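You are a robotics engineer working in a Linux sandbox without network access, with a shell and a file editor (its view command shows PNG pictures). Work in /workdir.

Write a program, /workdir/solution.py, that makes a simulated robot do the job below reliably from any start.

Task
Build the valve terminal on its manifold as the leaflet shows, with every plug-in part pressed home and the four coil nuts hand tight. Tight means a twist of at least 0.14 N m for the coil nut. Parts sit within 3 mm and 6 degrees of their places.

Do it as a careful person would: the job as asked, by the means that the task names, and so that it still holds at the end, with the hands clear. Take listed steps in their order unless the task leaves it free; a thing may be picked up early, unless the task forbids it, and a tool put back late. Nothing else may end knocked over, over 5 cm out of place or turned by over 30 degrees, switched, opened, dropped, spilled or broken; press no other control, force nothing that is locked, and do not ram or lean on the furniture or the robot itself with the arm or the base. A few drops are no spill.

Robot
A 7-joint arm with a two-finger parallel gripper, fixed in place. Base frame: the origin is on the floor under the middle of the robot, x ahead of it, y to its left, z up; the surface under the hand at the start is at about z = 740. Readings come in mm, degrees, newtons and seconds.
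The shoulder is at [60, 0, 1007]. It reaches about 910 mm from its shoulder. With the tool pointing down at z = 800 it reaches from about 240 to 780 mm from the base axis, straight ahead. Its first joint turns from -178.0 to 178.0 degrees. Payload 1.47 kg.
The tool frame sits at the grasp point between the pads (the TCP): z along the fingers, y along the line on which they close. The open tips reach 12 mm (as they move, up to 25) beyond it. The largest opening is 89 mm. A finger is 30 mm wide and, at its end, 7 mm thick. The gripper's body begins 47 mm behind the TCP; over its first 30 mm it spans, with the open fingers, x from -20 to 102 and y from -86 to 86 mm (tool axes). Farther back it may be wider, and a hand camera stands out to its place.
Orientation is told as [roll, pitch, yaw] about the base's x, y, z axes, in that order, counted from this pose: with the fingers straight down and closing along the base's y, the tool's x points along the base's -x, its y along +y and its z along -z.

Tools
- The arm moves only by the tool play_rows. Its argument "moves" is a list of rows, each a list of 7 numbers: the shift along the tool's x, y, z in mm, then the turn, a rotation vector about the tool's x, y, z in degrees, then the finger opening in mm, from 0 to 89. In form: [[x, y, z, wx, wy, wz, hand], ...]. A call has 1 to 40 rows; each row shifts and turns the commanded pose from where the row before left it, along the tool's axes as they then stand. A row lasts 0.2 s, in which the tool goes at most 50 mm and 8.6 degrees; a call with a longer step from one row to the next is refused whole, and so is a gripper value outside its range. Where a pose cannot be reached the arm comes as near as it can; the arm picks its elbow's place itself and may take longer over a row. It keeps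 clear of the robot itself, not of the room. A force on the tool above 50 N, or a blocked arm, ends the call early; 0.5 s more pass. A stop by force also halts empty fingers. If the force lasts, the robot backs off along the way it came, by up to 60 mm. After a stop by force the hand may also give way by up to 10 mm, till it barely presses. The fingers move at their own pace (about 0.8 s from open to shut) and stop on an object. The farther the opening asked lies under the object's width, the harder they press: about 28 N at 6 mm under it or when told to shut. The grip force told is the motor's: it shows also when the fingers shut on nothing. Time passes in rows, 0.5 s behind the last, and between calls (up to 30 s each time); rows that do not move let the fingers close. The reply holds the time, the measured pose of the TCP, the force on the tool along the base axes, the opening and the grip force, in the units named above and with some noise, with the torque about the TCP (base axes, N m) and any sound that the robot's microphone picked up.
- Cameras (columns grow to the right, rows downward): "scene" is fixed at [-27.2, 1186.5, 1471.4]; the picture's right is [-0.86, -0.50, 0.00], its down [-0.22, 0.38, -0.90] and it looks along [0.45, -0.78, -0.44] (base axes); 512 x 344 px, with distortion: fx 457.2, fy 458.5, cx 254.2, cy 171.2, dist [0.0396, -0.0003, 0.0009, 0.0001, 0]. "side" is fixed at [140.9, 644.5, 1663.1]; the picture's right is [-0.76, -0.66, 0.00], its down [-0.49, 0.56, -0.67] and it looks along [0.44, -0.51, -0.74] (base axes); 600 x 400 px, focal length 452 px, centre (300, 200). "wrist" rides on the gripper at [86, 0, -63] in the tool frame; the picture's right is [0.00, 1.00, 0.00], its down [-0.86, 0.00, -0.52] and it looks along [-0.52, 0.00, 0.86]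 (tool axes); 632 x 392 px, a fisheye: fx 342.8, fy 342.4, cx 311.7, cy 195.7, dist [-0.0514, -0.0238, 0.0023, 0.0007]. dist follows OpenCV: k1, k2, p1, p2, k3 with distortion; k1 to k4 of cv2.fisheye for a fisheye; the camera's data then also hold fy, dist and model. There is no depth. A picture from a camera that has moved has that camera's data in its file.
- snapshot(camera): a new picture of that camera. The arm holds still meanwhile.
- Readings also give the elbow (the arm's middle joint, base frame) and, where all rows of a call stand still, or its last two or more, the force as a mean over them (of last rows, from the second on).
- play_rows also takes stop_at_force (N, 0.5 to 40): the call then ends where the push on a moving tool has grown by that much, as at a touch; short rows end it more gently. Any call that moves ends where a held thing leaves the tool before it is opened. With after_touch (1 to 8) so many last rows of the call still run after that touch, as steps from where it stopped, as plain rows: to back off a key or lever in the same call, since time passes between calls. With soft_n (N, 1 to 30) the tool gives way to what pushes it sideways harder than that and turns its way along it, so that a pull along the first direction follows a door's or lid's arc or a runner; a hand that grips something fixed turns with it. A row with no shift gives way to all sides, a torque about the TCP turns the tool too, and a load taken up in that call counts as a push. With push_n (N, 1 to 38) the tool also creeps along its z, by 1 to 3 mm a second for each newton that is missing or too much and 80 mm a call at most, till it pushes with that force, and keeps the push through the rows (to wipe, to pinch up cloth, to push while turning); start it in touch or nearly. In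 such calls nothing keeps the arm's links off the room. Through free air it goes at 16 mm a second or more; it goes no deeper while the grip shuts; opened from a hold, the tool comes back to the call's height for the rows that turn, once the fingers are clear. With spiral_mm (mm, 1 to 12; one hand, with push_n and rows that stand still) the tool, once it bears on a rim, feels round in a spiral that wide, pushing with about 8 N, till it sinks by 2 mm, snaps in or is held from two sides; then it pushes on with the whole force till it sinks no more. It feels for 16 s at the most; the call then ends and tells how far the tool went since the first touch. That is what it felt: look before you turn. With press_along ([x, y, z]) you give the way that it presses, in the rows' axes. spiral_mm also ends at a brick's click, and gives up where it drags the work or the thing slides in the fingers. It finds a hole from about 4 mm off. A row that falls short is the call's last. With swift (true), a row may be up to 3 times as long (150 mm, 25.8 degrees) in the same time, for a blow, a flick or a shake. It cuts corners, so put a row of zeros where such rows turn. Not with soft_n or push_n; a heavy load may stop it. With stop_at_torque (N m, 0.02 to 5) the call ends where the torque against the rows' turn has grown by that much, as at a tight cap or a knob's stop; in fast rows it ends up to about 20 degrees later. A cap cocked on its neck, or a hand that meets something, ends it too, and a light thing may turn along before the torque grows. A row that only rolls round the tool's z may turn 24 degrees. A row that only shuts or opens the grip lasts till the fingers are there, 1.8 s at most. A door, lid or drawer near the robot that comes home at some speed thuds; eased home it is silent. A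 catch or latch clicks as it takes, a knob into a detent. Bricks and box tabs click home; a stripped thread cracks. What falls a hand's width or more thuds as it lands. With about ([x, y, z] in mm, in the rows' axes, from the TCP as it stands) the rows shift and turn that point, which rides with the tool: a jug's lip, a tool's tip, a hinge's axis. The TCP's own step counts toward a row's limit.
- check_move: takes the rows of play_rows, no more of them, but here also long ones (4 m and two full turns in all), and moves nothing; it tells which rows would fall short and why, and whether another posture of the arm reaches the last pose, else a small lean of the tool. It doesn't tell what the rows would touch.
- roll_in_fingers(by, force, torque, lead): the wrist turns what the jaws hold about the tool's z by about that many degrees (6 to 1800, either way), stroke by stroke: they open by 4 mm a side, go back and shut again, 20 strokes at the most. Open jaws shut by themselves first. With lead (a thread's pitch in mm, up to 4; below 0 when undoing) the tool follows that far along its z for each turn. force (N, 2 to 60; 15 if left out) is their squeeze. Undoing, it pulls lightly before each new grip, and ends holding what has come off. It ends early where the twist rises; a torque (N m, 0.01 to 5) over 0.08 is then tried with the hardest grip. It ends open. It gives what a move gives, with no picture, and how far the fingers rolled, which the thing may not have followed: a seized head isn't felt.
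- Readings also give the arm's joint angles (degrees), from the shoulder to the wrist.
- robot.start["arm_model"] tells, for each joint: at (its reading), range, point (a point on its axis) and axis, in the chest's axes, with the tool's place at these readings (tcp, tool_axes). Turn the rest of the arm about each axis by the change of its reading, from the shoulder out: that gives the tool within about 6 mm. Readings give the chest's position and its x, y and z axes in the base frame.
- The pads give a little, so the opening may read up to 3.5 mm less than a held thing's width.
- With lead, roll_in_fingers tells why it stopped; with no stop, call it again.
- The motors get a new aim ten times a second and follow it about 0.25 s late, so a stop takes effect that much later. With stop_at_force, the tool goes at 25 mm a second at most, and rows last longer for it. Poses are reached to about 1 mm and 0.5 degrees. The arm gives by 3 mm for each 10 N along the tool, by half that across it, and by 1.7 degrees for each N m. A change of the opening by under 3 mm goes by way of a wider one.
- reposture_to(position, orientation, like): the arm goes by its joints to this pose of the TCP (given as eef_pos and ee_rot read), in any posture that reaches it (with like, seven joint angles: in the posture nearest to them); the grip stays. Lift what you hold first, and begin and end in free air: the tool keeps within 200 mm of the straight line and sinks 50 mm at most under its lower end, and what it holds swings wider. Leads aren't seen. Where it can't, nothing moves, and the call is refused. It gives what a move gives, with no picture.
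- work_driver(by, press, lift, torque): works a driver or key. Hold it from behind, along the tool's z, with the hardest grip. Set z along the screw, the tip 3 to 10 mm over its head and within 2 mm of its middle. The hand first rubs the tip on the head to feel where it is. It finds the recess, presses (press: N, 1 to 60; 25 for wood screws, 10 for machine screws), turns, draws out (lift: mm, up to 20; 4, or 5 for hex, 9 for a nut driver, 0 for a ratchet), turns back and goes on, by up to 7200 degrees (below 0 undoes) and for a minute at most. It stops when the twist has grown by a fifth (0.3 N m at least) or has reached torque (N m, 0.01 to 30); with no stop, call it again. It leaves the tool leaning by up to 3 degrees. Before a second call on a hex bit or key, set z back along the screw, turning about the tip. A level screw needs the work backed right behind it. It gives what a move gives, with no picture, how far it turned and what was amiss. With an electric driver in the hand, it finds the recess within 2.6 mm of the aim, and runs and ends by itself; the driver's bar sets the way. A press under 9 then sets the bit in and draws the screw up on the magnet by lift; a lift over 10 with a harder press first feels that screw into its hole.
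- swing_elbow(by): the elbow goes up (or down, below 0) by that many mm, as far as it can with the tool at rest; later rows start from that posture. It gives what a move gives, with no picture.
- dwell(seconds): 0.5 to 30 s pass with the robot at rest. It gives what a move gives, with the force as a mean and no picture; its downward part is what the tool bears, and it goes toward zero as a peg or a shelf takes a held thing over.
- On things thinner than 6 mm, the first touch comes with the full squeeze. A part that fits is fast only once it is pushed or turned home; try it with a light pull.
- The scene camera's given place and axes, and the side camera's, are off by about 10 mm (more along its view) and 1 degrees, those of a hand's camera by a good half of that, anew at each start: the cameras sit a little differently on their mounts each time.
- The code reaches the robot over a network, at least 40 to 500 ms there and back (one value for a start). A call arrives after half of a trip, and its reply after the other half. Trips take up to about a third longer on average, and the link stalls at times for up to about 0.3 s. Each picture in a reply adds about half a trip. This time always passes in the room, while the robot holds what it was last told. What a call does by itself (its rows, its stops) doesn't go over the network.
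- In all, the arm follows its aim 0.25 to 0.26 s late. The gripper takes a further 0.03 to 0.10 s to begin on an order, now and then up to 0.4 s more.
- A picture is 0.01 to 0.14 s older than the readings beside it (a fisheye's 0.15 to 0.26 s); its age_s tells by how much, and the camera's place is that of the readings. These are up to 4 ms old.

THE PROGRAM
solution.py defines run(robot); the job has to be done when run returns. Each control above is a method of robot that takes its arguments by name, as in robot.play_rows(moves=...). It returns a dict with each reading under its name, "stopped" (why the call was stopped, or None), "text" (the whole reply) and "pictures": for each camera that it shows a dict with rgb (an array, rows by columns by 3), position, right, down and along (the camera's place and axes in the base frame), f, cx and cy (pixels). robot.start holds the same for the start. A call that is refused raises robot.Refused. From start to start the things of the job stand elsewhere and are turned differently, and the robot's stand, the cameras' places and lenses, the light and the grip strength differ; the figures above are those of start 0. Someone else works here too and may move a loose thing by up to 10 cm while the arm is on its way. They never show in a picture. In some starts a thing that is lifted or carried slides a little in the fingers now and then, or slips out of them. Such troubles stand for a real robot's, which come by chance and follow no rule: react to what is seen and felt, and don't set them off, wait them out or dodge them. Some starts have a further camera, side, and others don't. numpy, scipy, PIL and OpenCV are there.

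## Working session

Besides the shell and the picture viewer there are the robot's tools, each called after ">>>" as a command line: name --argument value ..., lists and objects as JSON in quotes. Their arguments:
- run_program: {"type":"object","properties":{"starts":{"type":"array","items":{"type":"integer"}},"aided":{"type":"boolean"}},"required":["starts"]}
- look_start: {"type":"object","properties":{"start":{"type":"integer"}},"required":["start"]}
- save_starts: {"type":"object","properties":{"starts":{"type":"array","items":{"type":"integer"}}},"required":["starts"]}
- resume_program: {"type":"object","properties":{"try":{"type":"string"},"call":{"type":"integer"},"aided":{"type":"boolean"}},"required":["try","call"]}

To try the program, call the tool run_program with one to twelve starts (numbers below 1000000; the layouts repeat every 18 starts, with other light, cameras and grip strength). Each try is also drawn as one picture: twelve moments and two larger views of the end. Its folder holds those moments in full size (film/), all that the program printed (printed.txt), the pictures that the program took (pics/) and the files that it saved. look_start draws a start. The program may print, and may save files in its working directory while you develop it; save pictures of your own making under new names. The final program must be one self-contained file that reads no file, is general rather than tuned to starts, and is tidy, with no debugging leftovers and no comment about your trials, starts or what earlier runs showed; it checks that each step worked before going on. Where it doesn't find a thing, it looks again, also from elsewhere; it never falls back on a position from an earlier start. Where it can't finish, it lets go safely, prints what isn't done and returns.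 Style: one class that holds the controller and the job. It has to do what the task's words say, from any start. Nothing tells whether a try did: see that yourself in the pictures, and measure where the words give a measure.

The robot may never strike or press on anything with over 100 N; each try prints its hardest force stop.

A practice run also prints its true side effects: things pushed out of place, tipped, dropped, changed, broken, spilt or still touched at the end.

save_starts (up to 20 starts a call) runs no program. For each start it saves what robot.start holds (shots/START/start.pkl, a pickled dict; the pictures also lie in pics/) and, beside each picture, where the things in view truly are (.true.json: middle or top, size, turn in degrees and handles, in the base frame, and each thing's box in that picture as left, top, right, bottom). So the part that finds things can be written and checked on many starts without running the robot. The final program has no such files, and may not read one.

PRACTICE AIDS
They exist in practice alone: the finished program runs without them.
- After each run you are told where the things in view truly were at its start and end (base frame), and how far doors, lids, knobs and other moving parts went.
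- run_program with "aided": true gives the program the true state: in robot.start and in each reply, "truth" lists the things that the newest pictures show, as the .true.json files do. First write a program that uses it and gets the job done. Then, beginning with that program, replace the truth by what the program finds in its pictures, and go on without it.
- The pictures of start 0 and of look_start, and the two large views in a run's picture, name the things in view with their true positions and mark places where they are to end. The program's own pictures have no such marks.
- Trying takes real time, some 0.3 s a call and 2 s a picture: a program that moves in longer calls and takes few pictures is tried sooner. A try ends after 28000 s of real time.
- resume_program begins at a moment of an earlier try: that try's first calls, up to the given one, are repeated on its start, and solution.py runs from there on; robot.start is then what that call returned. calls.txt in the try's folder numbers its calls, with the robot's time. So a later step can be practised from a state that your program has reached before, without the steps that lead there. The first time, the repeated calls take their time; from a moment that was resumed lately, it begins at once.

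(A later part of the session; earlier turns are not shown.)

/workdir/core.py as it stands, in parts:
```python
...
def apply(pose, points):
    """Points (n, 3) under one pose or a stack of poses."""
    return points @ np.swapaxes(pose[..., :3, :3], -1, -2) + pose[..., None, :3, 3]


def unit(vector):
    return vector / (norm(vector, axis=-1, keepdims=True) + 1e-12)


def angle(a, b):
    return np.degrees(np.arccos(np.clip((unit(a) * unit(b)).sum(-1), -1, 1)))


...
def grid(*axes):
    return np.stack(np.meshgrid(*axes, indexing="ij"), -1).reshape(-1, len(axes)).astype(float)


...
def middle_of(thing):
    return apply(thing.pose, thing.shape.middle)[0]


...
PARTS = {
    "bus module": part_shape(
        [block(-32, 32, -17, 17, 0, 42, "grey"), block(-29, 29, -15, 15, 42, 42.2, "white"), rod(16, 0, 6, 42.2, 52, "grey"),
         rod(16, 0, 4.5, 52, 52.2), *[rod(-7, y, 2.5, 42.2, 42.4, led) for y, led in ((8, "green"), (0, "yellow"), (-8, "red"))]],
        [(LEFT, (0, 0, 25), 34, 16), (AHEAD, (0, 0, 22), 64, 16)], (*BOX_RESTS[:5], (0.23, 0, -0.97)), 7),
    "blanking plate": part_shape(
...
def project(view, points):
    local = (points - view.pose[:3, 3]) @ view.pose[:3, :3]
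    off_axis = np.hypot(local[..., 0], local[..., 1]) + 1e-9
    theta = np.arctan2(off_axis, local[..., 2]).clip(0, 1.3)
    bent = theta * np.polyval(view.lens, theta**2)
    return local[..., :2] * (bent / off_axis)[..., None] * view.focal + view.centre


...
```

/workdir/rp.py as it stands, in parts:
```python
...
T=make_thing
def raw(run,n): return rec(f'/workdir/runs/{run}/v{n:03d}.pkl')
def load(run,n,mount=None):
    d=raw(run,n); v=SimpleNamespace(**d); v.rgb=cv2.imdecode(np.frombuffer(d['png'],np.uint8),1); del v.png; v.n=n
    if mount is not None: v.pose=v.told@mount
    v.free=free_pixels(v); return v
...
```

>>> run_program --starts '[0,5,12,2,1,9,17,3]' --aided true

```text
start 0: the program ran to its end; ended at 1533 s after 819 calls; force stops 0; side effects: none; picture: runs/015_start0/film.png
truly, at the start (base frame, mm): solenoid coil middle [682.0, -116.0, 753.0], turned 56.0 degrees; solenoid coil middle [690.0, -33.0, 753.0], turned -153.0 degrees; solenoid coil middle [832.0, -390.0, 753.0], turned 35.0 degrees; solenoid coil middle [835.0, -301.0, 753.0], turned -18.0 degrees; air valve middle [700.0, 132.0, 768.0], turned 35.0 degrees; coil nut middle [752.0, -84.0, 746.0], turned 15.0 degrees; air valve middle [670.0, 287.0, 772.0], turned 161.0 degrees; coil nut middle [683.0, 62.0, 746.0], turned 144.0 degrees; air valve middle [364.0, 317.0, 768.0], turned 44.0 degrees; coil nut middle [627.0, -278.0, 750.0], turned -140.0 degrees; air valve middle [689.0, 527.0, 768.0], turned 50.0 degrees; coil nut middle [448.0, -45.0, 746.0], turned 13.0 degrees; blanking plate middle [478.0, 27.0, 750.0], turned 90.0 degrees; bus module middle [658.0, 211.0, 769.0], turned 117.0 degrees; silencer middle [533.0, -101.0, 770.0], turned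 -104.0 degrees; silencer middle [469.0, -265.0, 764.0], turned 42.0 degrees
truly, at the end (base frame, mm): solenoid coil middle [603.0, 80.0, 809.0], turned -91.0 degrees; solenoid coil middle [603.0, 125.0, 809.0], turned -90.0 degrees; solenoid coil middle [603.0, -58.0, 809.0], turned 88.0 degrees; solenoid coil middle [603.0, -12.0, 809.0], turned -91.0 degrees; air valve middle [584.0, 126.0, 802.0], turned -91.0 degrees; coil nut middle [599.0, -58.0, 828.0], turned -89.0 degrees; air valve middle [584.0, 80.0, 802.0], turned -91.0 degrees; coil nut middle [599.0, -12.0, 828.0], turned 87.0 degrees; air valve middle [584.0, -12.0, 802.0], turned -91.0 degrees; coil nut middle [599.0, 126.0, 828.0], turned 105.0 degrees; air valve middle [584.0, -58.0, 802.0], turned -91.0 degrees; coil nut middle [599.0, 80.0, 828.0], turned 17.0 degrees; blanking plate middle [584.0, 34.0, 784.0], turned -90.0 degrees; bus module middle [584.0, 175.0, 800.0], turned -90.0 degrees; silencer middle [562.0, -101.0, 786.0], turned -55.0 degrees; silencer middle [606.0, -101.0, 786.0], turned -7.0 degrees
coil: it slipped out of the fingers
silencer: it slipped out of the fingers
time 1532 cpu 77 MB 257 pics 91

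start 5: the program ran to its end; ended at 1534 s after 823 calls; force stops 0; side effects: none; picture: runs/015_start5/film.png
truly, at the start (base frame, mm): solenoid coil middle [612.0, 164.0, 753.0], turned 87.0 degrees; solenoid coil middle [348.0, -234.0, 753.0], turned 130.0 degrees; solenoid coil middle [508.0, -332.0, 757.0], turned -1.0 degrees; solenoid coil middle [818.0, -187.0, 753.0], turned 160.0 degrees; air valve middle [681.0, 136.0, 768.0], turned 47.0 degrees; coil nut middle [408.0, -303.0, 746.0], turned 108.0 degrees; air valve middle [536.0, 369.0, 772.0], turned 10.0 degrees; coil nut middle [626.0, 39.0, 746.0], turned 154.0 degrees; air valve middle [783.0, 375.0, 768.0], turned -117.0 degrees; coil nut middle [555.0, -421.0, 746.0], turned -41.0 degrees; air valve middle [370.0, 294.0, 768.0], turned -20.0 degrees; coil nut middle [511.0, -127.0, 750.0], turned 36.0 degrees; blanking plate middle [645.0, 446.0, 754.0], turned -76.0 degrees; bus module middle [425.0, 390.0, 766.0], turned 144.0 degrees; silencer middle [707.0, -39.0, 764.0], turned -84.0 degrees; silencer middle [681.0, 13.0, 764.0], turned -137.0 degrees
truly, at the end (base frame, mm): solenoid coil middle [554.0, 38.0, 809.0], turned -91.0 degrees; solenoid coil middle [554.0, 176.0, 809.0], turned -90.0 degrees; solenoid coil middle [553.0, 130.0, 809.0], turned -90.0 degrees; solenoid coil middle [554.0, -9.0, 809.0], turned -93.0 degrees; air valve middle [534.0, 176.0, 802.0], turned -91.0 degrees; coil nut middle [549.0, 176.0, 828.0], turned -169.0 degrees; air valve middle [534.0, 130.0, 802.0], turned -90.0 degrees; coil nut middle [549.0, 38.0, 828.0], turned 98.0 degrees; air valve middle [534.0, 38.0, 802.0], turned -91.0 degrees; coil nut middle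 [549.0, 130.0, 828.0], turned -148.0 degrees; air valve middle [534.0, -8.0, 802.0], turned -91.0 degrees; coil nut middle [549.0, -9.0, 828.0], turned 11.0 degrees; blanking plate middle [534.0, 84.0, 784.0], turned -90.0 degrees; bus module middle [534.0, 225.0, 800.0], turned -90.0 degrees; silencer middle [512.0, -51.0, 786.0], turned -169.0 degrees; silencer middle [556.0, -51.0, 786.0], turned 161.0 degrees
blanking plate: it is not where it was
coil: the fingers did not close on it
nut: there was no room to grasp it
time 1534 cpu 86 MB 261 pics 89

start 12: the program ran to its end; ended at 1822 s after 990 calls; force stops 0; side effects: none; picture: runs/015_start12/film.png
truly, at the start (base frame, mm): solenoid coil middle [603.0, -110.0, 753.0], turned -81.0 degrees; solenoid coil middle [378.0, -373.0, 753.0], turned -23.0 degrees; solenoid coil middle [633.0, -171.0, 753.0], turned -112.0 degrees; solenoid coil middle [511.0, -276.0, 757.0], turned -174.0 degrees; air valve middle [583.0, 294.0, 772.0], turned -119.0 degrees; coil nut middle [632.0, -37.0, 746.0], turned 132.0 degrees; air valve middle [647.0, 485.0, 768.0], turned -134.0 degrees; coil nut middle [388.0, -441.0, 746.0], turned 112.0 degrees; air valve middle [678.0, 34.0, 768.0], turned 126.0 degrees; coil nut middle [760.0, -309.0, 746.0], turned -79.0 degrees; air valve middle [459.0, -12.0, 771.0], turned -43.0 degrees; coil nut middle [731.0, -451.0, 746.0], turned -22.0 degrees; blanking plate middle [401.0, 150.0, 750.0], turned 111.0 degrees; bus module middle [695.0, 119.0, 766.0], turned 97.0 degrees; silencer middle [717.0, -114.0, 764.0], turned 47.0 degrees; silencer middle [539.0, -521.0, 748.0], turned 177.0 degrees
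truly, at the end (base frame, mm): solenoid coil middle [553.0, -63.0, 809.0], turned -91.0 degrees; solenoid coil middle [553.0, -108.0, 809.0], turned -92.0 degrees; solenoid coil middle [554.0, 30.0, 809.0], turned -90.0 degrees; solenoid coil middle [553.0, 75.0, 809.0], turned -91.0 degrees; air valve middle [534.0, 76.0, 802.0], turned -91.0 degrees; coil nut middle [550.0, -108.0, 828.0], turned -11.0 degrees; air valve middle [534.0, 30.0, 802.0], turned -90.0 degrees; coil nut middle [549.0, -63.0, 828.0], turned 14.0 degrees; air valve middle [534.0, -62.0, 802.0], turned -91.0 degrees; coil nut middle [549.0, 76.0, 828.0], turned -109.0 degrees; air valve middle [534.0, -108.0, 802.0], turned -90.0 degrees; coil nut middle [549.0, 30.0, 828.0], turned 165.0 degrees; blanking plate middle [534.0, -16.0, 784.0], turned -90.0 degrees; bus module middle [534.0, 125.0, 800.0], turned -90.0 degrees; silencer middle [556.0, -151.0, 786.0], turned 125.0 degrees; silencer middle [512.0, -151.0, 786.0], turned -79.0 degrees
yellow valve: it touched something too soon
nut: it slipped out of the fingers
nut: it slipped out of the fingers
Not done: a nut does not get tight.
silencer: the fingers did not close on it
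time 1822 cpu 94 MB 258 pics 110

start 2: the program ran to its end; ended at 5928 s after 3012 calls; force stops 1, the hardest at 51 N; side effects: none; picture: runs/015_start2/film.png
truly, at the start (base frame, mm): solenoid coil middle [335.0, -147.0, 753.0], turned 160.0 degrees; solenoid coil middle [409.0, -194.0, 753.0], turned 125.0 degrees; solenoid coil middle [512.0, -282.0, 757.0], turned 138.0 degrees; solenoid coil middle [783.0, -312.0, 753.0], turned -25.0 degrees; air valve middle [375.0, 182.0, 768.0], turned 132.0 degrees; coil nut middle [492.0, -341.0, 750.0], turned 174.0 degrees; air valve middle [655.0, 188.0, 768.0], turned -30.0 degrees; coil nut middle [612.0, -162.0, 746.0], turned 77.0 degrees; air valve middle [800.0, 414.0, 768.0], turned 114.0 degrees; coil nut middle [672.0, 27.0, 746.0], turned 56.0 degrees; air valve middle [476.0, 431.0, 772.0], turned 98.0 degrees; coil nut middle [421.0, -398.0, 746.0], turned -82.0 degrees; blanking plate middle [420.0, 81.0, 750.0], turned 167.0 degrees; bus module middle [785.0, 280.0, 766.0], turned 63.0 degrees; silencer middle [386.0, -350.0, 764.0], turned -6.0 degrees; silencer middle [445.0, 17.0, 764.0], turned -142.0 degrees
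truly, at the end (base frame, mm): solenoid coil middle [553.0, -12.0, 809.0], turned -91.0 degrees; solenoid coil middle [554.0, 125.0, 809.0], turned -91.0 degrees; solenoid coil middle [352.0, 469.0, 775.0], turned 177.0 degrees; solenoid coil middle [553.0, -58.0, 809.0], turned -90.0 degrees; air valve middle [534.0, 126.0, 802.0], turned -91.0 degrees; coil nut middle [550.0, 80.0, 780.0], turned 23.0 degrees; air valve middle [355.0, 488.0, 768.0], turned 171.0 degrees; coil nut middle [550.0, 82.0, 792.0], turned -73.0 degrees; air valve middle [534.0, -12.0, 802.0], turned -90.0 degrees; coil nut middle [549.0, 126.0, 828.0], turned -66.0 degrees; air valve middle [534.0, -58.0, 802.0], turned -90.0 degrees; coil nut middle [352.0, 474.0, 800.0], turned -179.0 degrees; blanking plate middle [534.0, 34.0, 784.0], turned -90.0 degrees; bus module middle [534.0, 175.0, 800.0], turned -90.0 degrees; silencer middle [386.0, -350.0, 764.0], turned -6.0 degrees; silencer middle [445.0, 17.0, 764.0], turned -142.0 degrees
blanking plate: it slipped out of the fingers
blanking plate: it slipped out of the fingers
red valve: it slipped out of the fingers
nut: the fingers did not close on it
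nut: it slipped out of the fingers
nut: it is not where it was
nut: it slipped out of the fingers
nut: it is not on its thread
nut: there was no room to grasp it
nut: it is not on its thread
nut: it was not found
nut: it was not found
nut: it was not found
nut: it was not found
nut: it was not found
nut: it was not found
nut: it was not found
Stopped, as the nut could not be built in. Not done: nut, nut, nut, silencer, silencer, gauge.
time 5928 cpu 459 MB 330 pics 846

start 1: the program ran to its end; ended at 1382 s after 775 calls; force stops 0; side effects: none; picture: runs/015_start1/film.png
truly, at the start (base frame, mm): solenoid coil middle [673.0, 138.0, 753.0], turned 110.0 degrees; solenoid coil middle [637.0, 12.0, 753.0], turned -83.0 degrees; solenoid coil middle [678.0, -35.0, 753.0], turned -110.0 degrees; solenoid coil middle [494.0, -306.0, 757.0], turned -106.0 degrees; air valve middle [566.0, 403.0, 772.0], turned 49.0 degrees; coil nut middle [432.0, -97.0, 746.0], turned 103.0 degrees; air valve middle [632.0, 216.0, 768.0], turned -94.0 degrees; coil nut middle [596.0, -200.0, 750.0], turned -162.0 degrees; air valve middle [796.0, 387.0, 768.0], turned 171.0 degrees; coil nut middle [492.0, -386.0, 746.0], turned 133.0 degrees; air valve middle [693.0, 270.0, 768.0], turned -87.0 degrees; coil nut middle [417.0, -173.0, 746.0], turned -26.0 degrees; blanking plate middle [504.0, 401.0, 754.0], turned 14.0 degrees; bus module middle [474.0, 639.0, 766.0], turned 73.0 degrees; silencer middle [447.0, -153.0, 748.0], turned 59.0 degrees; silencer middle [800.0, -261.0, 764.0], turned -9.0 degrees
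truly, at the end (base frame, mm): solenoid coil middle [553.0, 41.0, 809.0], turned -91.0 degrees; solenoid coil middle [554.0, 87.0, 809.0], turned -91.0 degrees; solenoid coil middle [554.0, 179.0, 809.0], turned -91.0 degrees; solenoid coil middle [553.0, 225.0, 809.0], turned -90.0 degrees; air valve middle [534.0, 226.0, 802.0], turned -91.0 degrees; coil nut middle [549.0, 180.0, 828.0], turned -31.0 degrees; air valve middle [534.0, 180.0, 802.0], turned -91.0 degrees; coil nut middle [549.0, 88.0, 828.0], turned 64.0 degrees; air valve middle [534.0, 88.0, 802.0], turned -91.0 degrees; coil nut middle [549.0, 226.0, 828.0], turned 51.0 degrees; air valve middle [534.0, 42.0, 802.0], turned -91.0 degrees; coil nut middle [549.0, 41.0, 828.0], turned 54.0 degrees; blanking plate middle [534.0, 134.0, 784.0], turned -90.0 degrees; bus module middle [534.0, 275.0, 800.0], turned -90.0 degrees; silencer middle [512.0, -1.0, 786.0], turned -46.0 degrees; silencer middle [556.0, -1.0, 786.0], turned 67.0 degrees
yellow valve: the fingers did not close on it
time 1382 cpu 69 MB 257 pics 80

start 9: the program ran to its end; ended at 527 s after 378 calls; force stops 0; side effects: vt valve is still touched; picture: runs/015_start9/film.png
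truly, at the start (base frame, mm): solenoid coil middle [645.0, -18.0, 753.0], turned -167.0 degrees; solenoid coil middle [788.0, -406.0, 753.0], turned -96.0 degrees; solenoid coil middle [585.0, -490.0, 753.0], turned -157.0 degrees; solenoid coil middle [393.0, -198.0, 753.0], turned -17.0 degrees; air valve middle [406.0, 395.0, 768.0], turned -78.0 degrees; coil nut middle [761.0, -267.0, 746.0], turned -131.0 degrees; air valve middle [816.0, 339.0, 768.0], turned -176.0 degrees; coil nut middle [701.0, -117.0, 746.0], turned -70.0 degrees; air valve middle [774.0, 474.0, 768.0], turned 159.0 degrees; coil nut middle [444.0, -285.0, 746.0], turned -178.0 degrees; air valve middle [420.0, 242.0, 768.0], turned 137.0 degrees; coil nut middle [586.0, -361.0, 750.0], turned -11.0 degrees; blanking plate middle [621.0, 194.0, 750.0], turned 161.0 degrees; bus module middle [460.0, 566.0, 766.0], turned -172.0 degrees; silencer middle [653.0, 33.0, 764.0], turned 100.0 degrees; silencer middle [425.0, -5.0, 764.0], turned 19.0 degrees
truly, at the end (base frame, mm): solenoid coil middle [645.0, -18.0, 753.0], turned -167.0 degrees; solenoid coil middle [788.0, -406.0, 753.0], turned -96.0 degrees; solenoid coil middle [585.0, -490.0, 753.0], turned -157.0 degrees; solenoid coil middle [393.0, -198.0, 753.0], turned -17.0 degrees; air valve middle [534.0, 176.0, 802.0], turned -90.0 degrees; coil nut middle [761.0, -267.0, 746.0], turned -131.0 degrees; air valve middle [840.0, 320.0, 841.0], turned -115.0 degrees; coil nut middle [701.0, -117.0, 746.0], turned -70.0 degrees; air valve middle [774.0, 474.0, 768.0], turned 159.0 degrees; coil nut middle [444.0, -285.0, 746.0], turned -178.0 degrees; air valve middle [420.0, 242.0, 768.0], turned 137.0 degrees; coil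 nut middle [586.0, -361.0, 750.0], turned -11.0 degrees; blanking plate middle [534.0, 84.0, 784.0], turned -90.0 degrees; bus module middle [534.0, 225.0, 800.0], turned -90.0 degrees; silencer middle [653.0, 33.0, 764.0], turned 100.0 degrees; silencer middle [425.0, -5.0, 764.0], turned 19.0 degrees
bus module: the fingers did not close on it
green valve: the fingers did not close on it
green valve: the fingers did not close on it
green valve: the fingers did not close on it
green valve: the arm does not get there
green valve: the arm does not get there
green valve: the arm does not get there
green valve: the arm does not get there
green valve: the arm does not get there
green valve: the arm does not get there
green valve: the arm does not get there
green valve: the arm does not get there
green valve: the arm does not get there
green valve: the arm does not get there
green valve: the arm does not get there
Stopped, as the green valve could not be built in. Not done: green valve, yellow valve, red valve, coil, coil, coil, coil, nut, nut, nut, nut, silencer, silencer, gauge.
time 527 cpu 53 MB 257 pics 50

start 17: the program ran to its end; ended at 2309 s after 1199 calls; force stops 0; side effects: none; picture: runs/015_start17/film.png
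truly, at the start (base frame, mm): solenoid coil middle [611.0, -213.0, 757.0], turned -158.0 degrees; solenoid coil middle [708.0, 20.0, 753.0], turned 35.0 degrees; solenoid coil middle [821.0, -313.0, 753.0], turned 165.0 degrees; solenoid coil middle [515.0, -361.0, 757.0], turned -113.0 degrees; air valve middle [554.0, 386.0, 772.0], turned -61.0 degrees; coil nut middle [367.0, -124.0, 746.0], turned 59.0 degrees; air valve middle [356.0, 492.0, 768.0], turned 142.0 degrees; coil nut middle [655.0, 20.0, 746.0], turned -21.0 degrees; air valve middle [605.0, 559.0, 768.0], turned 175.0 degrees; coil nut middle [423.0, -276.0, 746.0], turned 58.0 degrees; air valve middle [619.0, 207.0, 768.0], turned -16.0 degrees; coil nut middle [515.0, -256.0, 750.0], turned 167.0 degrees; blanking plate middle [645.0, 102.0, 750.0], turned -86.0 degrees; bus module middle [800.0, 358.0, 766.0], turned -148.0 degrees; silencer middle [484.0, 37.0, 770.0], turned 129.0 degrees; silencer middle [795.0, -227.0, 764.0], turned 61.0 degrees
truly, at the end (base frame, mm): solenoid coil middle [554.0, 38.0, 809.0], turned -91.0 degrees; solenoid coil middle [553.0, 130.0, 809.0], turned -90.0 degrees; solenoid coil middle [553.0, -9.0, 809.0], turned -91.0 degrees; solenoid coil middle [554.0, 176.0, 809.0], turned -90.0 degrees; air valve middle [534.0, 176.0, 802.0], turned -90.0 degrees; coil nut middle [549.0, -8.0, 828.0], turned 103.0 degrees; air valve middle [534.0, 130.0, 802.0], turned -90.0 degrees; coil nut middle [549.0, 176.0, 828.0], turned -126.0 degrees; air valve middle [534.0, 38.0, 802.0], turned -90.0 degrees; coil nut middle [549.0, 130.0, 828.0], turned -58.0 degrees; air valve middle [534.0, -8.0, 802.0], turned -91.0 degrees; coil nut middle [549.0, 38.0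, 828.0], turned -145.0 degrees; blanking plate middle [534.0, 84.0, 784.0], turned -90.0 degrees; bus module middle [534.0, 225.0, 800.0], turned -90.0 degrees; silencer middle [556.0, -51.0, 786.0], turned -172.0 degrees; silencer middle [512.0, -51.0, 786.0], turned 110.0 degrees
bus module: the fingers did not close on it
bus module: the fingers did not close on it
bus module: the fingers did not close on it
bus module: the fingers did not close on it
bus module: the fingers did not close on it
bus module: the fingers did not close on it
bus module: the fingers did not close on it
bus module: the fingers did not close on it
bus module: the fingers did not close on it
blue valve: the fingers did not close on it
red valve: the fingers did not close on it
coil: the fingers did not close on it
coil: the fingers did not close on it
coil: the fingers did not close on it
coil: the fingers did not close on it
nut: the fingers did not close on it
nut: the fingers did not close on it
silencer: the fingers did not close on it
time 2309 cpu 130 MB 258 pics 167

start 3: the program ran to its end; ended at 1737 s after 1021 calls; force stops 0; side effects: none; picture: runs/015_start3/film.png
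truly, at the start (base frame, mm): solenoid coil middle [674.0, -206.0, 753.0], turned 95.0 degrees; solenoid coil middle [604.0, -567.0, 753.0], turned 178.0 degrees; solenoid coil middle [417.0, -439.0, 753.0], turned -127.0 degrees; solenoid coil middle [328.0, -173.0, 753.0], turned 101.0 degrees; air valve middle [680.0, -98.0, 768.0], turned -30.0 degrees; coil nut middle [378.0, -37.0, 746.0], turned -35.0 degrees; air valve middle [727.0, 209.0, 768.0], turned -2.0 degrees; coil nut middle [742.0, -457.0, 746.0], turned 152.0 degrees; air valve middle [752.0, 397.0, 768.0], turned -135.0 degrees; coil nut middle [416.0, -554.0, 746.0], turned 28.0 degrees; air valve middle [482.0, 143.0, 774.0], turned -26.0 degrees; coil nut middle [722.0, -304.0, 746.0], turned -61.0 degrees; blanking plate middle [434.0, 353.0, 754.0], turned -158.0 degrees; bus module middle [646.0, 150.0, 766.0], turned -129.0 degrees; silencer middle [478.0, -317.0, 768.0], turned -152.0 degrees; silencer middle [495.0, -481.0, 768.0], turned -85.0 degrees
truly, at the end (base frame, mm): solenoid coil middle [674.0, -206.0, 753.0], turned 95.0 degrees; solenoid coil middle [604.0, -567.0, 753.0], turned 178.0 degrees; solenoid coil middle [417.0, -439.0, 753.0], turned -127.0 degrees; solenoid coil middle [328.0, -173.0, 753.0], turned 101.0 degrees; air valve middle [537.0, 42.0, 786.0], turned -92.0 degrees; coil nut middle [378.0, -37.0, 746.0], turned -35.0 degrees; air valve middle [329.0, 478.0, 768.0], turned 150.0 degrees; coil nut middle [742.0, -457.0, 746.0], turned 152.0 degrees; air valve middle [752.0, 397.0, 768.0], turned -135.0 degrees; coil nut middle [416.0, -554.0, 746.0], turned 28.0 degrees; air valve middle [482.0, 143.0, 774.0], turned -26.0 degrees; coil nut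 middle [722.0, -304.0, 746.0], turned -61.0 degrees; blanking plate middle [534.0, -16.0, 784.0], turned -90.0 degrees; bus module middle [534.0, 125.0, 800.0], turned -90.0 degrees; silencer middle [478.0, -317.0, 768.0], turned -152.0 degrees; silencer middle [495.0, -481.0, 768.0], turned -85.0 degrees
green valve: it slipped out of the fingers
green valve: it touched something too soon
green valve: it slipped out of the fingers
green valve: it touched something too soon
green valve: it touched something too soon
green valve: it touched something too soon
Stopped, as the green valve could not be built in. Not done: green valve, yellow valve, red valve, coil, coil, coil, coil, nut, nut, nut, nut, silencer, silencer, gauge.
time 1737 cpu 157 MB 326 pics 274
```

```bash
cd /workdir; grep -E "< (confirm|look_in_hand|inspect|survey|look_round|reachable|tighten)|!! build_in|====" runs/015_start0/log.txt | sed -n '/coil ====/,/nut ====/p' | cut -c1-230
```

```text
 213    371  > build_in coil ========
 214    371    < reachable_grasp coil [106. -67.  13.] cost 0.6 lean 0 tilt 0 twist 119 w 24/42 hold [ 0.   0.  38.9] cpu 0.2
 216    376    < confirm True met 0.92 rate 46 moved [ 0.3 -0.3 -0. ] ERR [-0.   0.1  0.4] yaw -0.6 tilt 0/0 cpu 0.4
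 225    392    < look_in_hand badly False met 0.56 moved [-0.2  0.   0.2] pitch 0.3 new ERR [-0.2  0.1  0.6] yaw -0.1 tilt 0/0 old ERR [0.  0.1 0.7] yaw -0.1 tilt 0/0 cpu 0.2
 245    430   < inspect [0.8 0.2] met 0.74 ERR [ 0.5 -0.   0.3] yaw -1.0 tilt 0/0 cpu 0.4
 245    430  > build_in coil ========
 246    430    < reachable_grasp coil [  97. -149.   13.] cost 1.3 lean 0 tilt 0 twist 157 w 24/42 hold [ 0.   0.  38.9] cpu 0.1
 248    435    < confirm True met 0.89 rate 55 moved [ 0.7 -0.6 -0. ] ERR [-0.1  0.   0.4] yaw -0.6 tilt 0/0 cpu 0.4
 256    454    < look_in_hand badly False met 0.73 moved [-0.2  0.   0.3] pitch 0.7 new ERR [-0.1 -0.3  0.3] yaw -0.0 tilt 1/0 old ERR [-0.3 -0.3  0.5] yaw -0.0 tilt 0/0 cpu 0.2
 271    480   < inspect [-0.5  0.3] met 0.77 ERR [ 0.5 -0.   0.2] yaw 0.0 tilt 0/0 cpu 0.4
 271    480  > build_in coil ========
 272    480    < reachable_grasp coil [ 251. -334.   13.] cost 5.5 lean 30 tilt 30 twist 184 w 37/55 hold [ 4.5  7.7 32.4] cpu 0.2
 274    489    < confirm True met 0.93 rate 54 moved [-0.1 -0.1 -0. ] ERR [-0.4  0.5  0.4] yaw 0.7 tilt 0/0 cpu 0.5
 286    509    < look_in_hand badly False met 0.80 moved [-0.9  0.   1.8] pitch 0.1 new ERR [ 0.4 -0.1 -1.3] yaw 0.1 tilt 0/0 old ERR [ 0.5 -0.   0.8] yaw 0.1 tilt 0/0 cpu 0.2
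 294    521  > build_in coil ========
 295    521    < reachable_grasp coil [-160. -200.   13.] cost 0.6 lean 0 tilt 0 twist 185 w 24/42 hold [ 0.   0.  38.9] cpu 0.2
 297    527    < confirm True met 0.88 rate 50 moved [ 0.6 -1.6 -0. ] ERR [ 0.6 -0.6  0.4] yaw -0.3 tilt 0/0 cpu 0.5
 307    543    < look_in_hand badly False met 0.68 moved [-2.9  0.1  3.7] pitch -2.8 new ERR [-1.5  0.2 -1.5] yaw -0.1 tilt 3/2 old ERR [1.4 0.3 2.2] yaw -0.1 tilt 0/2 cpu 0.2
 323    567   < inspect [0.3 0.4] met 0.83 ERR [ 0.5 -0.   0.2] yaw 0.0 tilt 0/0 cpu 0.4
 323    567  > build_in coil ========
 324    567    < reachable_grasp coil [ 247. -423.   13.] cost 7.1 lean 53 tilt 53 twist 152 w 24/42 hold [14.9  0.  33. ] cpu 0.2
 326    574    < confirm True met 0.81 rate 52 moved [ 0.1 -0.4 -0. ] ERR [-0.4  0.6  0.4] yaw -0.0 tilt 0/0 cpu 0.5
 335    592    < look_in_hand badly False met 0.87 moved [ 0.  -0.   0.4] pitch -0.2 new ERR [-0.4  0.3  0. ] yaw 0.9 tilt 0/0 old ERR [-0.6  0.1  0.2] yaw 0.9 tilt 0/0 cpu 0.1
 344    604  > build_in coil ========
 345    604    < reachable_grasp coil [-180. -420.   13.] cost 0.6 lean 0 tilt 0 twist 88 w 24/42 hold [ 0.   0.  38.9] cpu 0.2
 347    613    < confirm True met 0.82 rate 49 moved [ 1.   0.8 -0. ] ERR [ 0.  -0.2  0.3] yaw -0.2 tilt 0/0 cpu 0.6
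 354    626   !! build_in RuntimeError('it slipped out of the fingers')
 354    626  > build_in coil ========
 368    648   < look_round 8 missing {}  cpu 2.3
 369    648    < reachable_grasp coil [-118. -382.   19.] cost 6.2 lean 60 tilt 30 twist 120 w 24/42 hold [18.7  0.  28.3] cpu 0.1
 371    659    < confirm True met 0.75 rate 47 moved [ 0.1 -0.1 -0. ] ERR [-0.3 -0.5 -0.3] yaw -87.9 tilt 90/90 cpu 0.5
 381    677    < look_in_hand badly False met 0.55 moved [-0.3  0.   0.3] pitch 0.7 new ERR [-0.6 -0.4 -0. ] yaw -179.5 tilt 1/180 old ERR [-0.7 -0.5  0.4] yaw -179.5 tilt 0/180 cpu 0.2
 387    687  > build_in coil ========
 388    687    < reachable_grasp coil [-180. -400.   13.] cost 0.6 lean 0 tilt 0 twist 86 w 24/42 hold [ 0.   0.  38.9] cpu 0.2
 390    696    < confirm True met 0.80 rate 49 moved [ 0.2  0.1 -0. ] ERR [0.2 0.1 0.3] yaw -179.6 tilt 0/180 cpu 0.5
 398    712    < look_in_hand badly False met 0.65 moved [-0.   0.   0.2] pitch -0.1 new ERR [-0.3 -0.2  0.2] yaw 179.8 tilt 0/180 old ERR [-0.3 -0.2  0.4] yaw 179.8 tilt 0/180 cpu 0.1
 414    744   < inspect [0.5 0.2] met 0.86 ERR [ 0.5 -0.   0.2] yaw -180.0 tilt 0/180 cpu 0.5
 414    744  > build_in nut ========
```

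View /workdir/runs/015_start0/film.png

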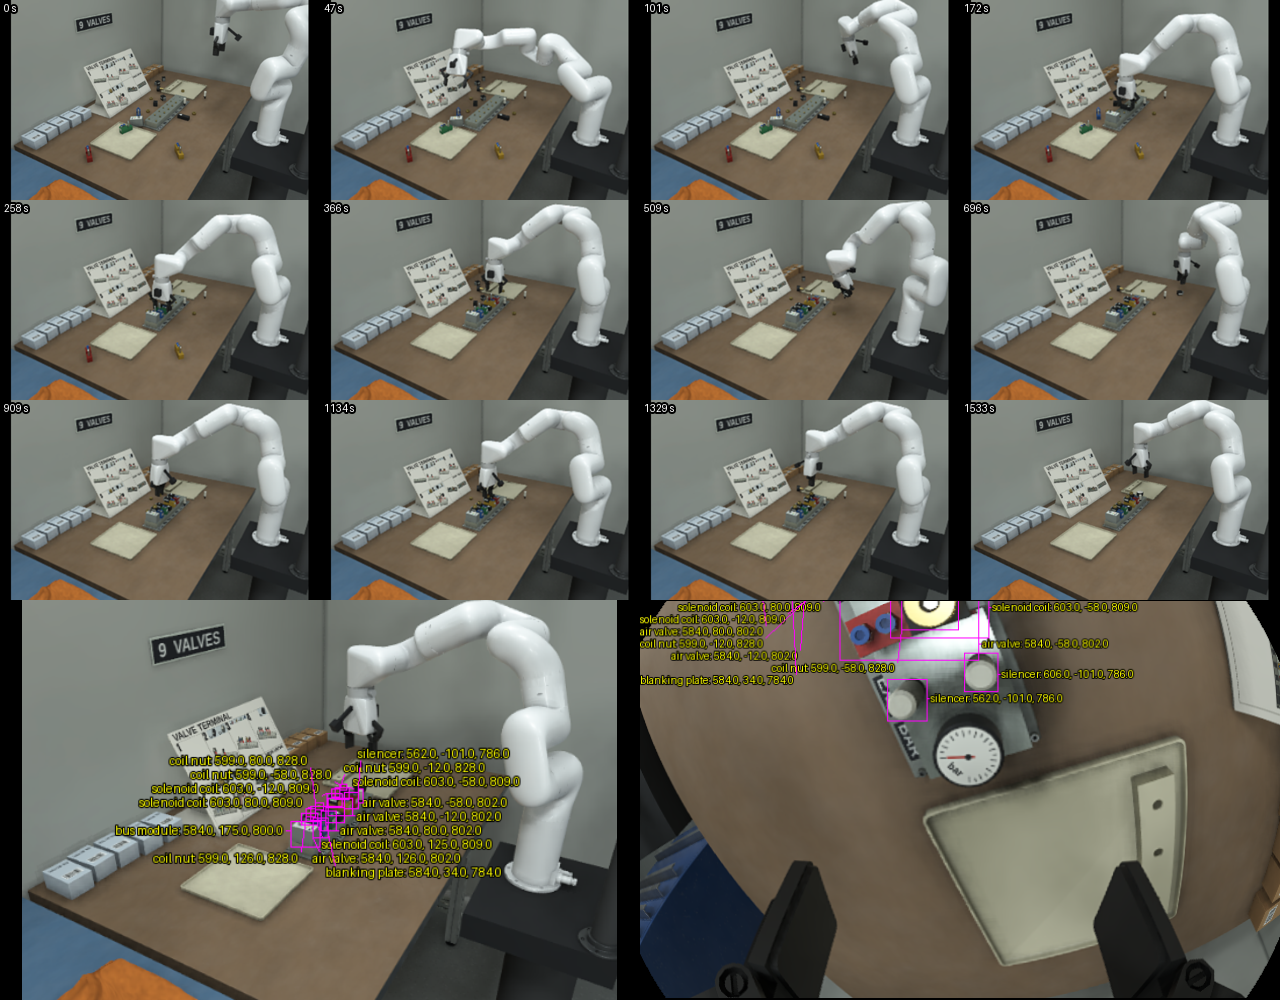

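```bash
cd /workdir; cat > t23.py <<'EOF'
"""crops of the subject: python3 t23.py run n n ...  (held part if no subject)"""
from rp import *
import sys
run=sys.argv[1]; ims=[]
for a in sys.argv[2:]:
    if '_' in a: run=a; continue
    n=int(a); v=load(run,n); h=v.state['held']
    if v.where[-1]=='look_in_hand': t=T(PARTS[h[0]],v.tool@inv(h[1]),h[0])
    else: t=T(PARTS[v.subject[0]],v.subject[1],v.subject[0])
    c=middle_of(t); px=t.shape.radius*1.3*343/norm(c-v.pose[:3,3]); sc=160/px; q=project(v,c)
    M=np.array([[sc,0,160-sc*q[0]],[0,sc,160-sc*q[1]]]); im=cv2.warpAffine(v.rgb[...,::-1],M,(320,320),flags=cv2.INTER_CUBIC)
    im=np.uint8(255*(im/255.)**0.6); cv2.putText(im,f'{n} {v.where[-1]}',(3,14),0,.5,(0,255,255)); ims.append(im)
while len(ims)%4: ims.append(ims[0]*0)
cv2.imwrite('v/m.png',np.vstack([np.hstack(ims[i:i+4]) for i in range(0,len(ims),4)]))
EOF
grep -E "picture|====|> (confirm|look_in_hand|inspect)" runs/015_start0/log.txt | awk '$1>=320 && $1<=414' | tr -s ' ' | cut -c1-40 | tr '\n' ';'
```

```text
 323 567 picture 51; 323 567 > build_in coil ========; 325 574 > confirm coil [ 247. -423. 13.; 326 574 picture 52; 334 592 > look_in_hand ; 335 592 picture 53; 344 604 > build_in coil ========; 346 613 > confirm coil [-180. -420. 13.; 347 613 picture 54; 354 626 > build_in coil ========; 359 633 picture 55; 362 637 picture 56; 365 643 picture 57; 368 648 picture 58; 370 659 > confirm coil [-118. -382. 19.; 371 659 picture 59; 380 677 > look_in_hand ; 381 677 picture 60; 387 687 > build_in coil ========; 389 696 > confirm coil [-180. -400. 13.; 390 696 picture 61; 397 712 > look_in_hand ; 398 712 picture 62; 409 739 > inspect coil [ 20. -92. 69.]; 414 744 picture 63; 414 744 > build_in nut ========;
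```

```bash
cd /workdir; export OMP_NUM_THREADS=1; python3 t23.py 015_start0 51 52 53 54 59 60 61 62 63 47 48 50
```

```text
(no output)
```

View /workdir/v/m.png

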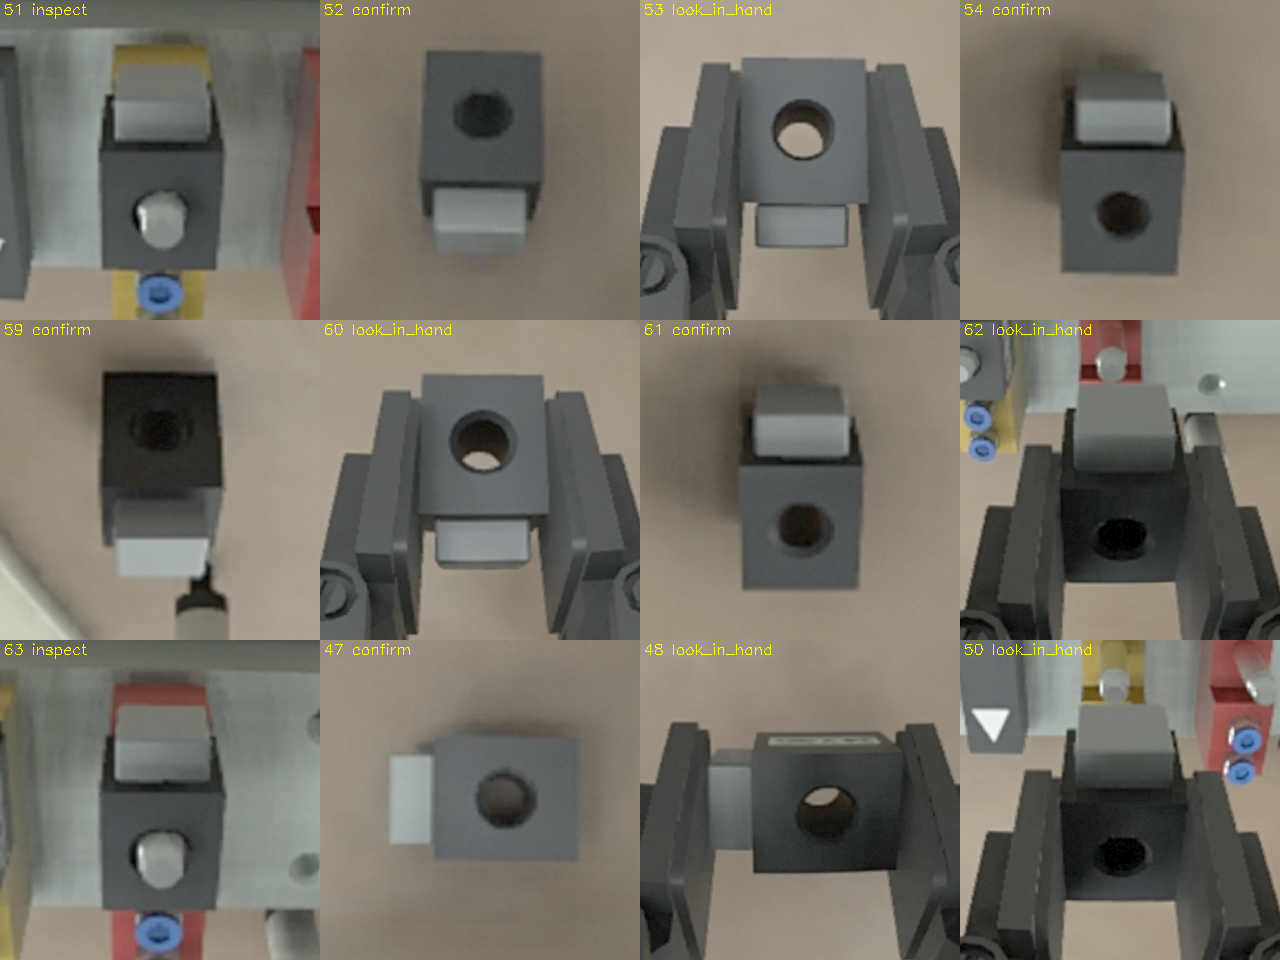

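```bash
cd /workdir; export OMP_NUM_THREADS=1; cat > t24.py <<'EOF'
from rp import *
c=[]
for f in sorted(glob.glob('runs/015_start*/v*.pkl')):
    run=f.split('/')[1]; n=int(f[-7:-4])
    if n>170: continue
    d=raw(run,n); s=d['state']; ts=[p for k,p in s['loose']+s['built'] if k=='coil']
    if s['held'] and s['held'][0]=='coil' and s['held'][2]>30: ts.append(d['tool']@inv(s['held'][1]))
    for p in ts:
        for side in(-1,1):
            q=apply(p,np.array([0,12*side,13.]))[0]; e=d['pose'][:3,3]-q; co=unit(e)@p[:3,1]*side
            if co>0 and angle(-e,d['pose'][:3,2])<35: c.append((co/norm(e),run,n,p,side,norm(e),co))
c.sort(key=lambda a:-a[0]); ims=[]; seen=Counter()
for w,run,n,p,side,dist,co in c:
    if seen[run]>3 or len(ims)>=24: continue
    seen[run]+=1; v=load(run,n)
    g=grid(np.linspace(26,0,156),np.linspace(16,-16,192)*side); pts=apply(p,np.c_[g[:,1],np.full(len(g),12.*side),g[:,0]])
    im=cv2.remap(v.rgb[...,::-1],np.float32(project(v,pts)).reshape(156,192,2),None,cv2.INTER_CUBIC); im=np.uint8(255*(im/255.)**0.6)
    cv2.putText(im,f'{run[9:]} {n} s{side} {dist:.0f} {co:.2f}',(3,14),0,.45,(0,255,255)); ims.append(im)
cv2.imwrite('v/m.png',np.vstack([np.hstack(ims[i:i+6]) for i in range(0,24,6)]))
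EOF
python3 t24.py
```

```text
(no output)
```

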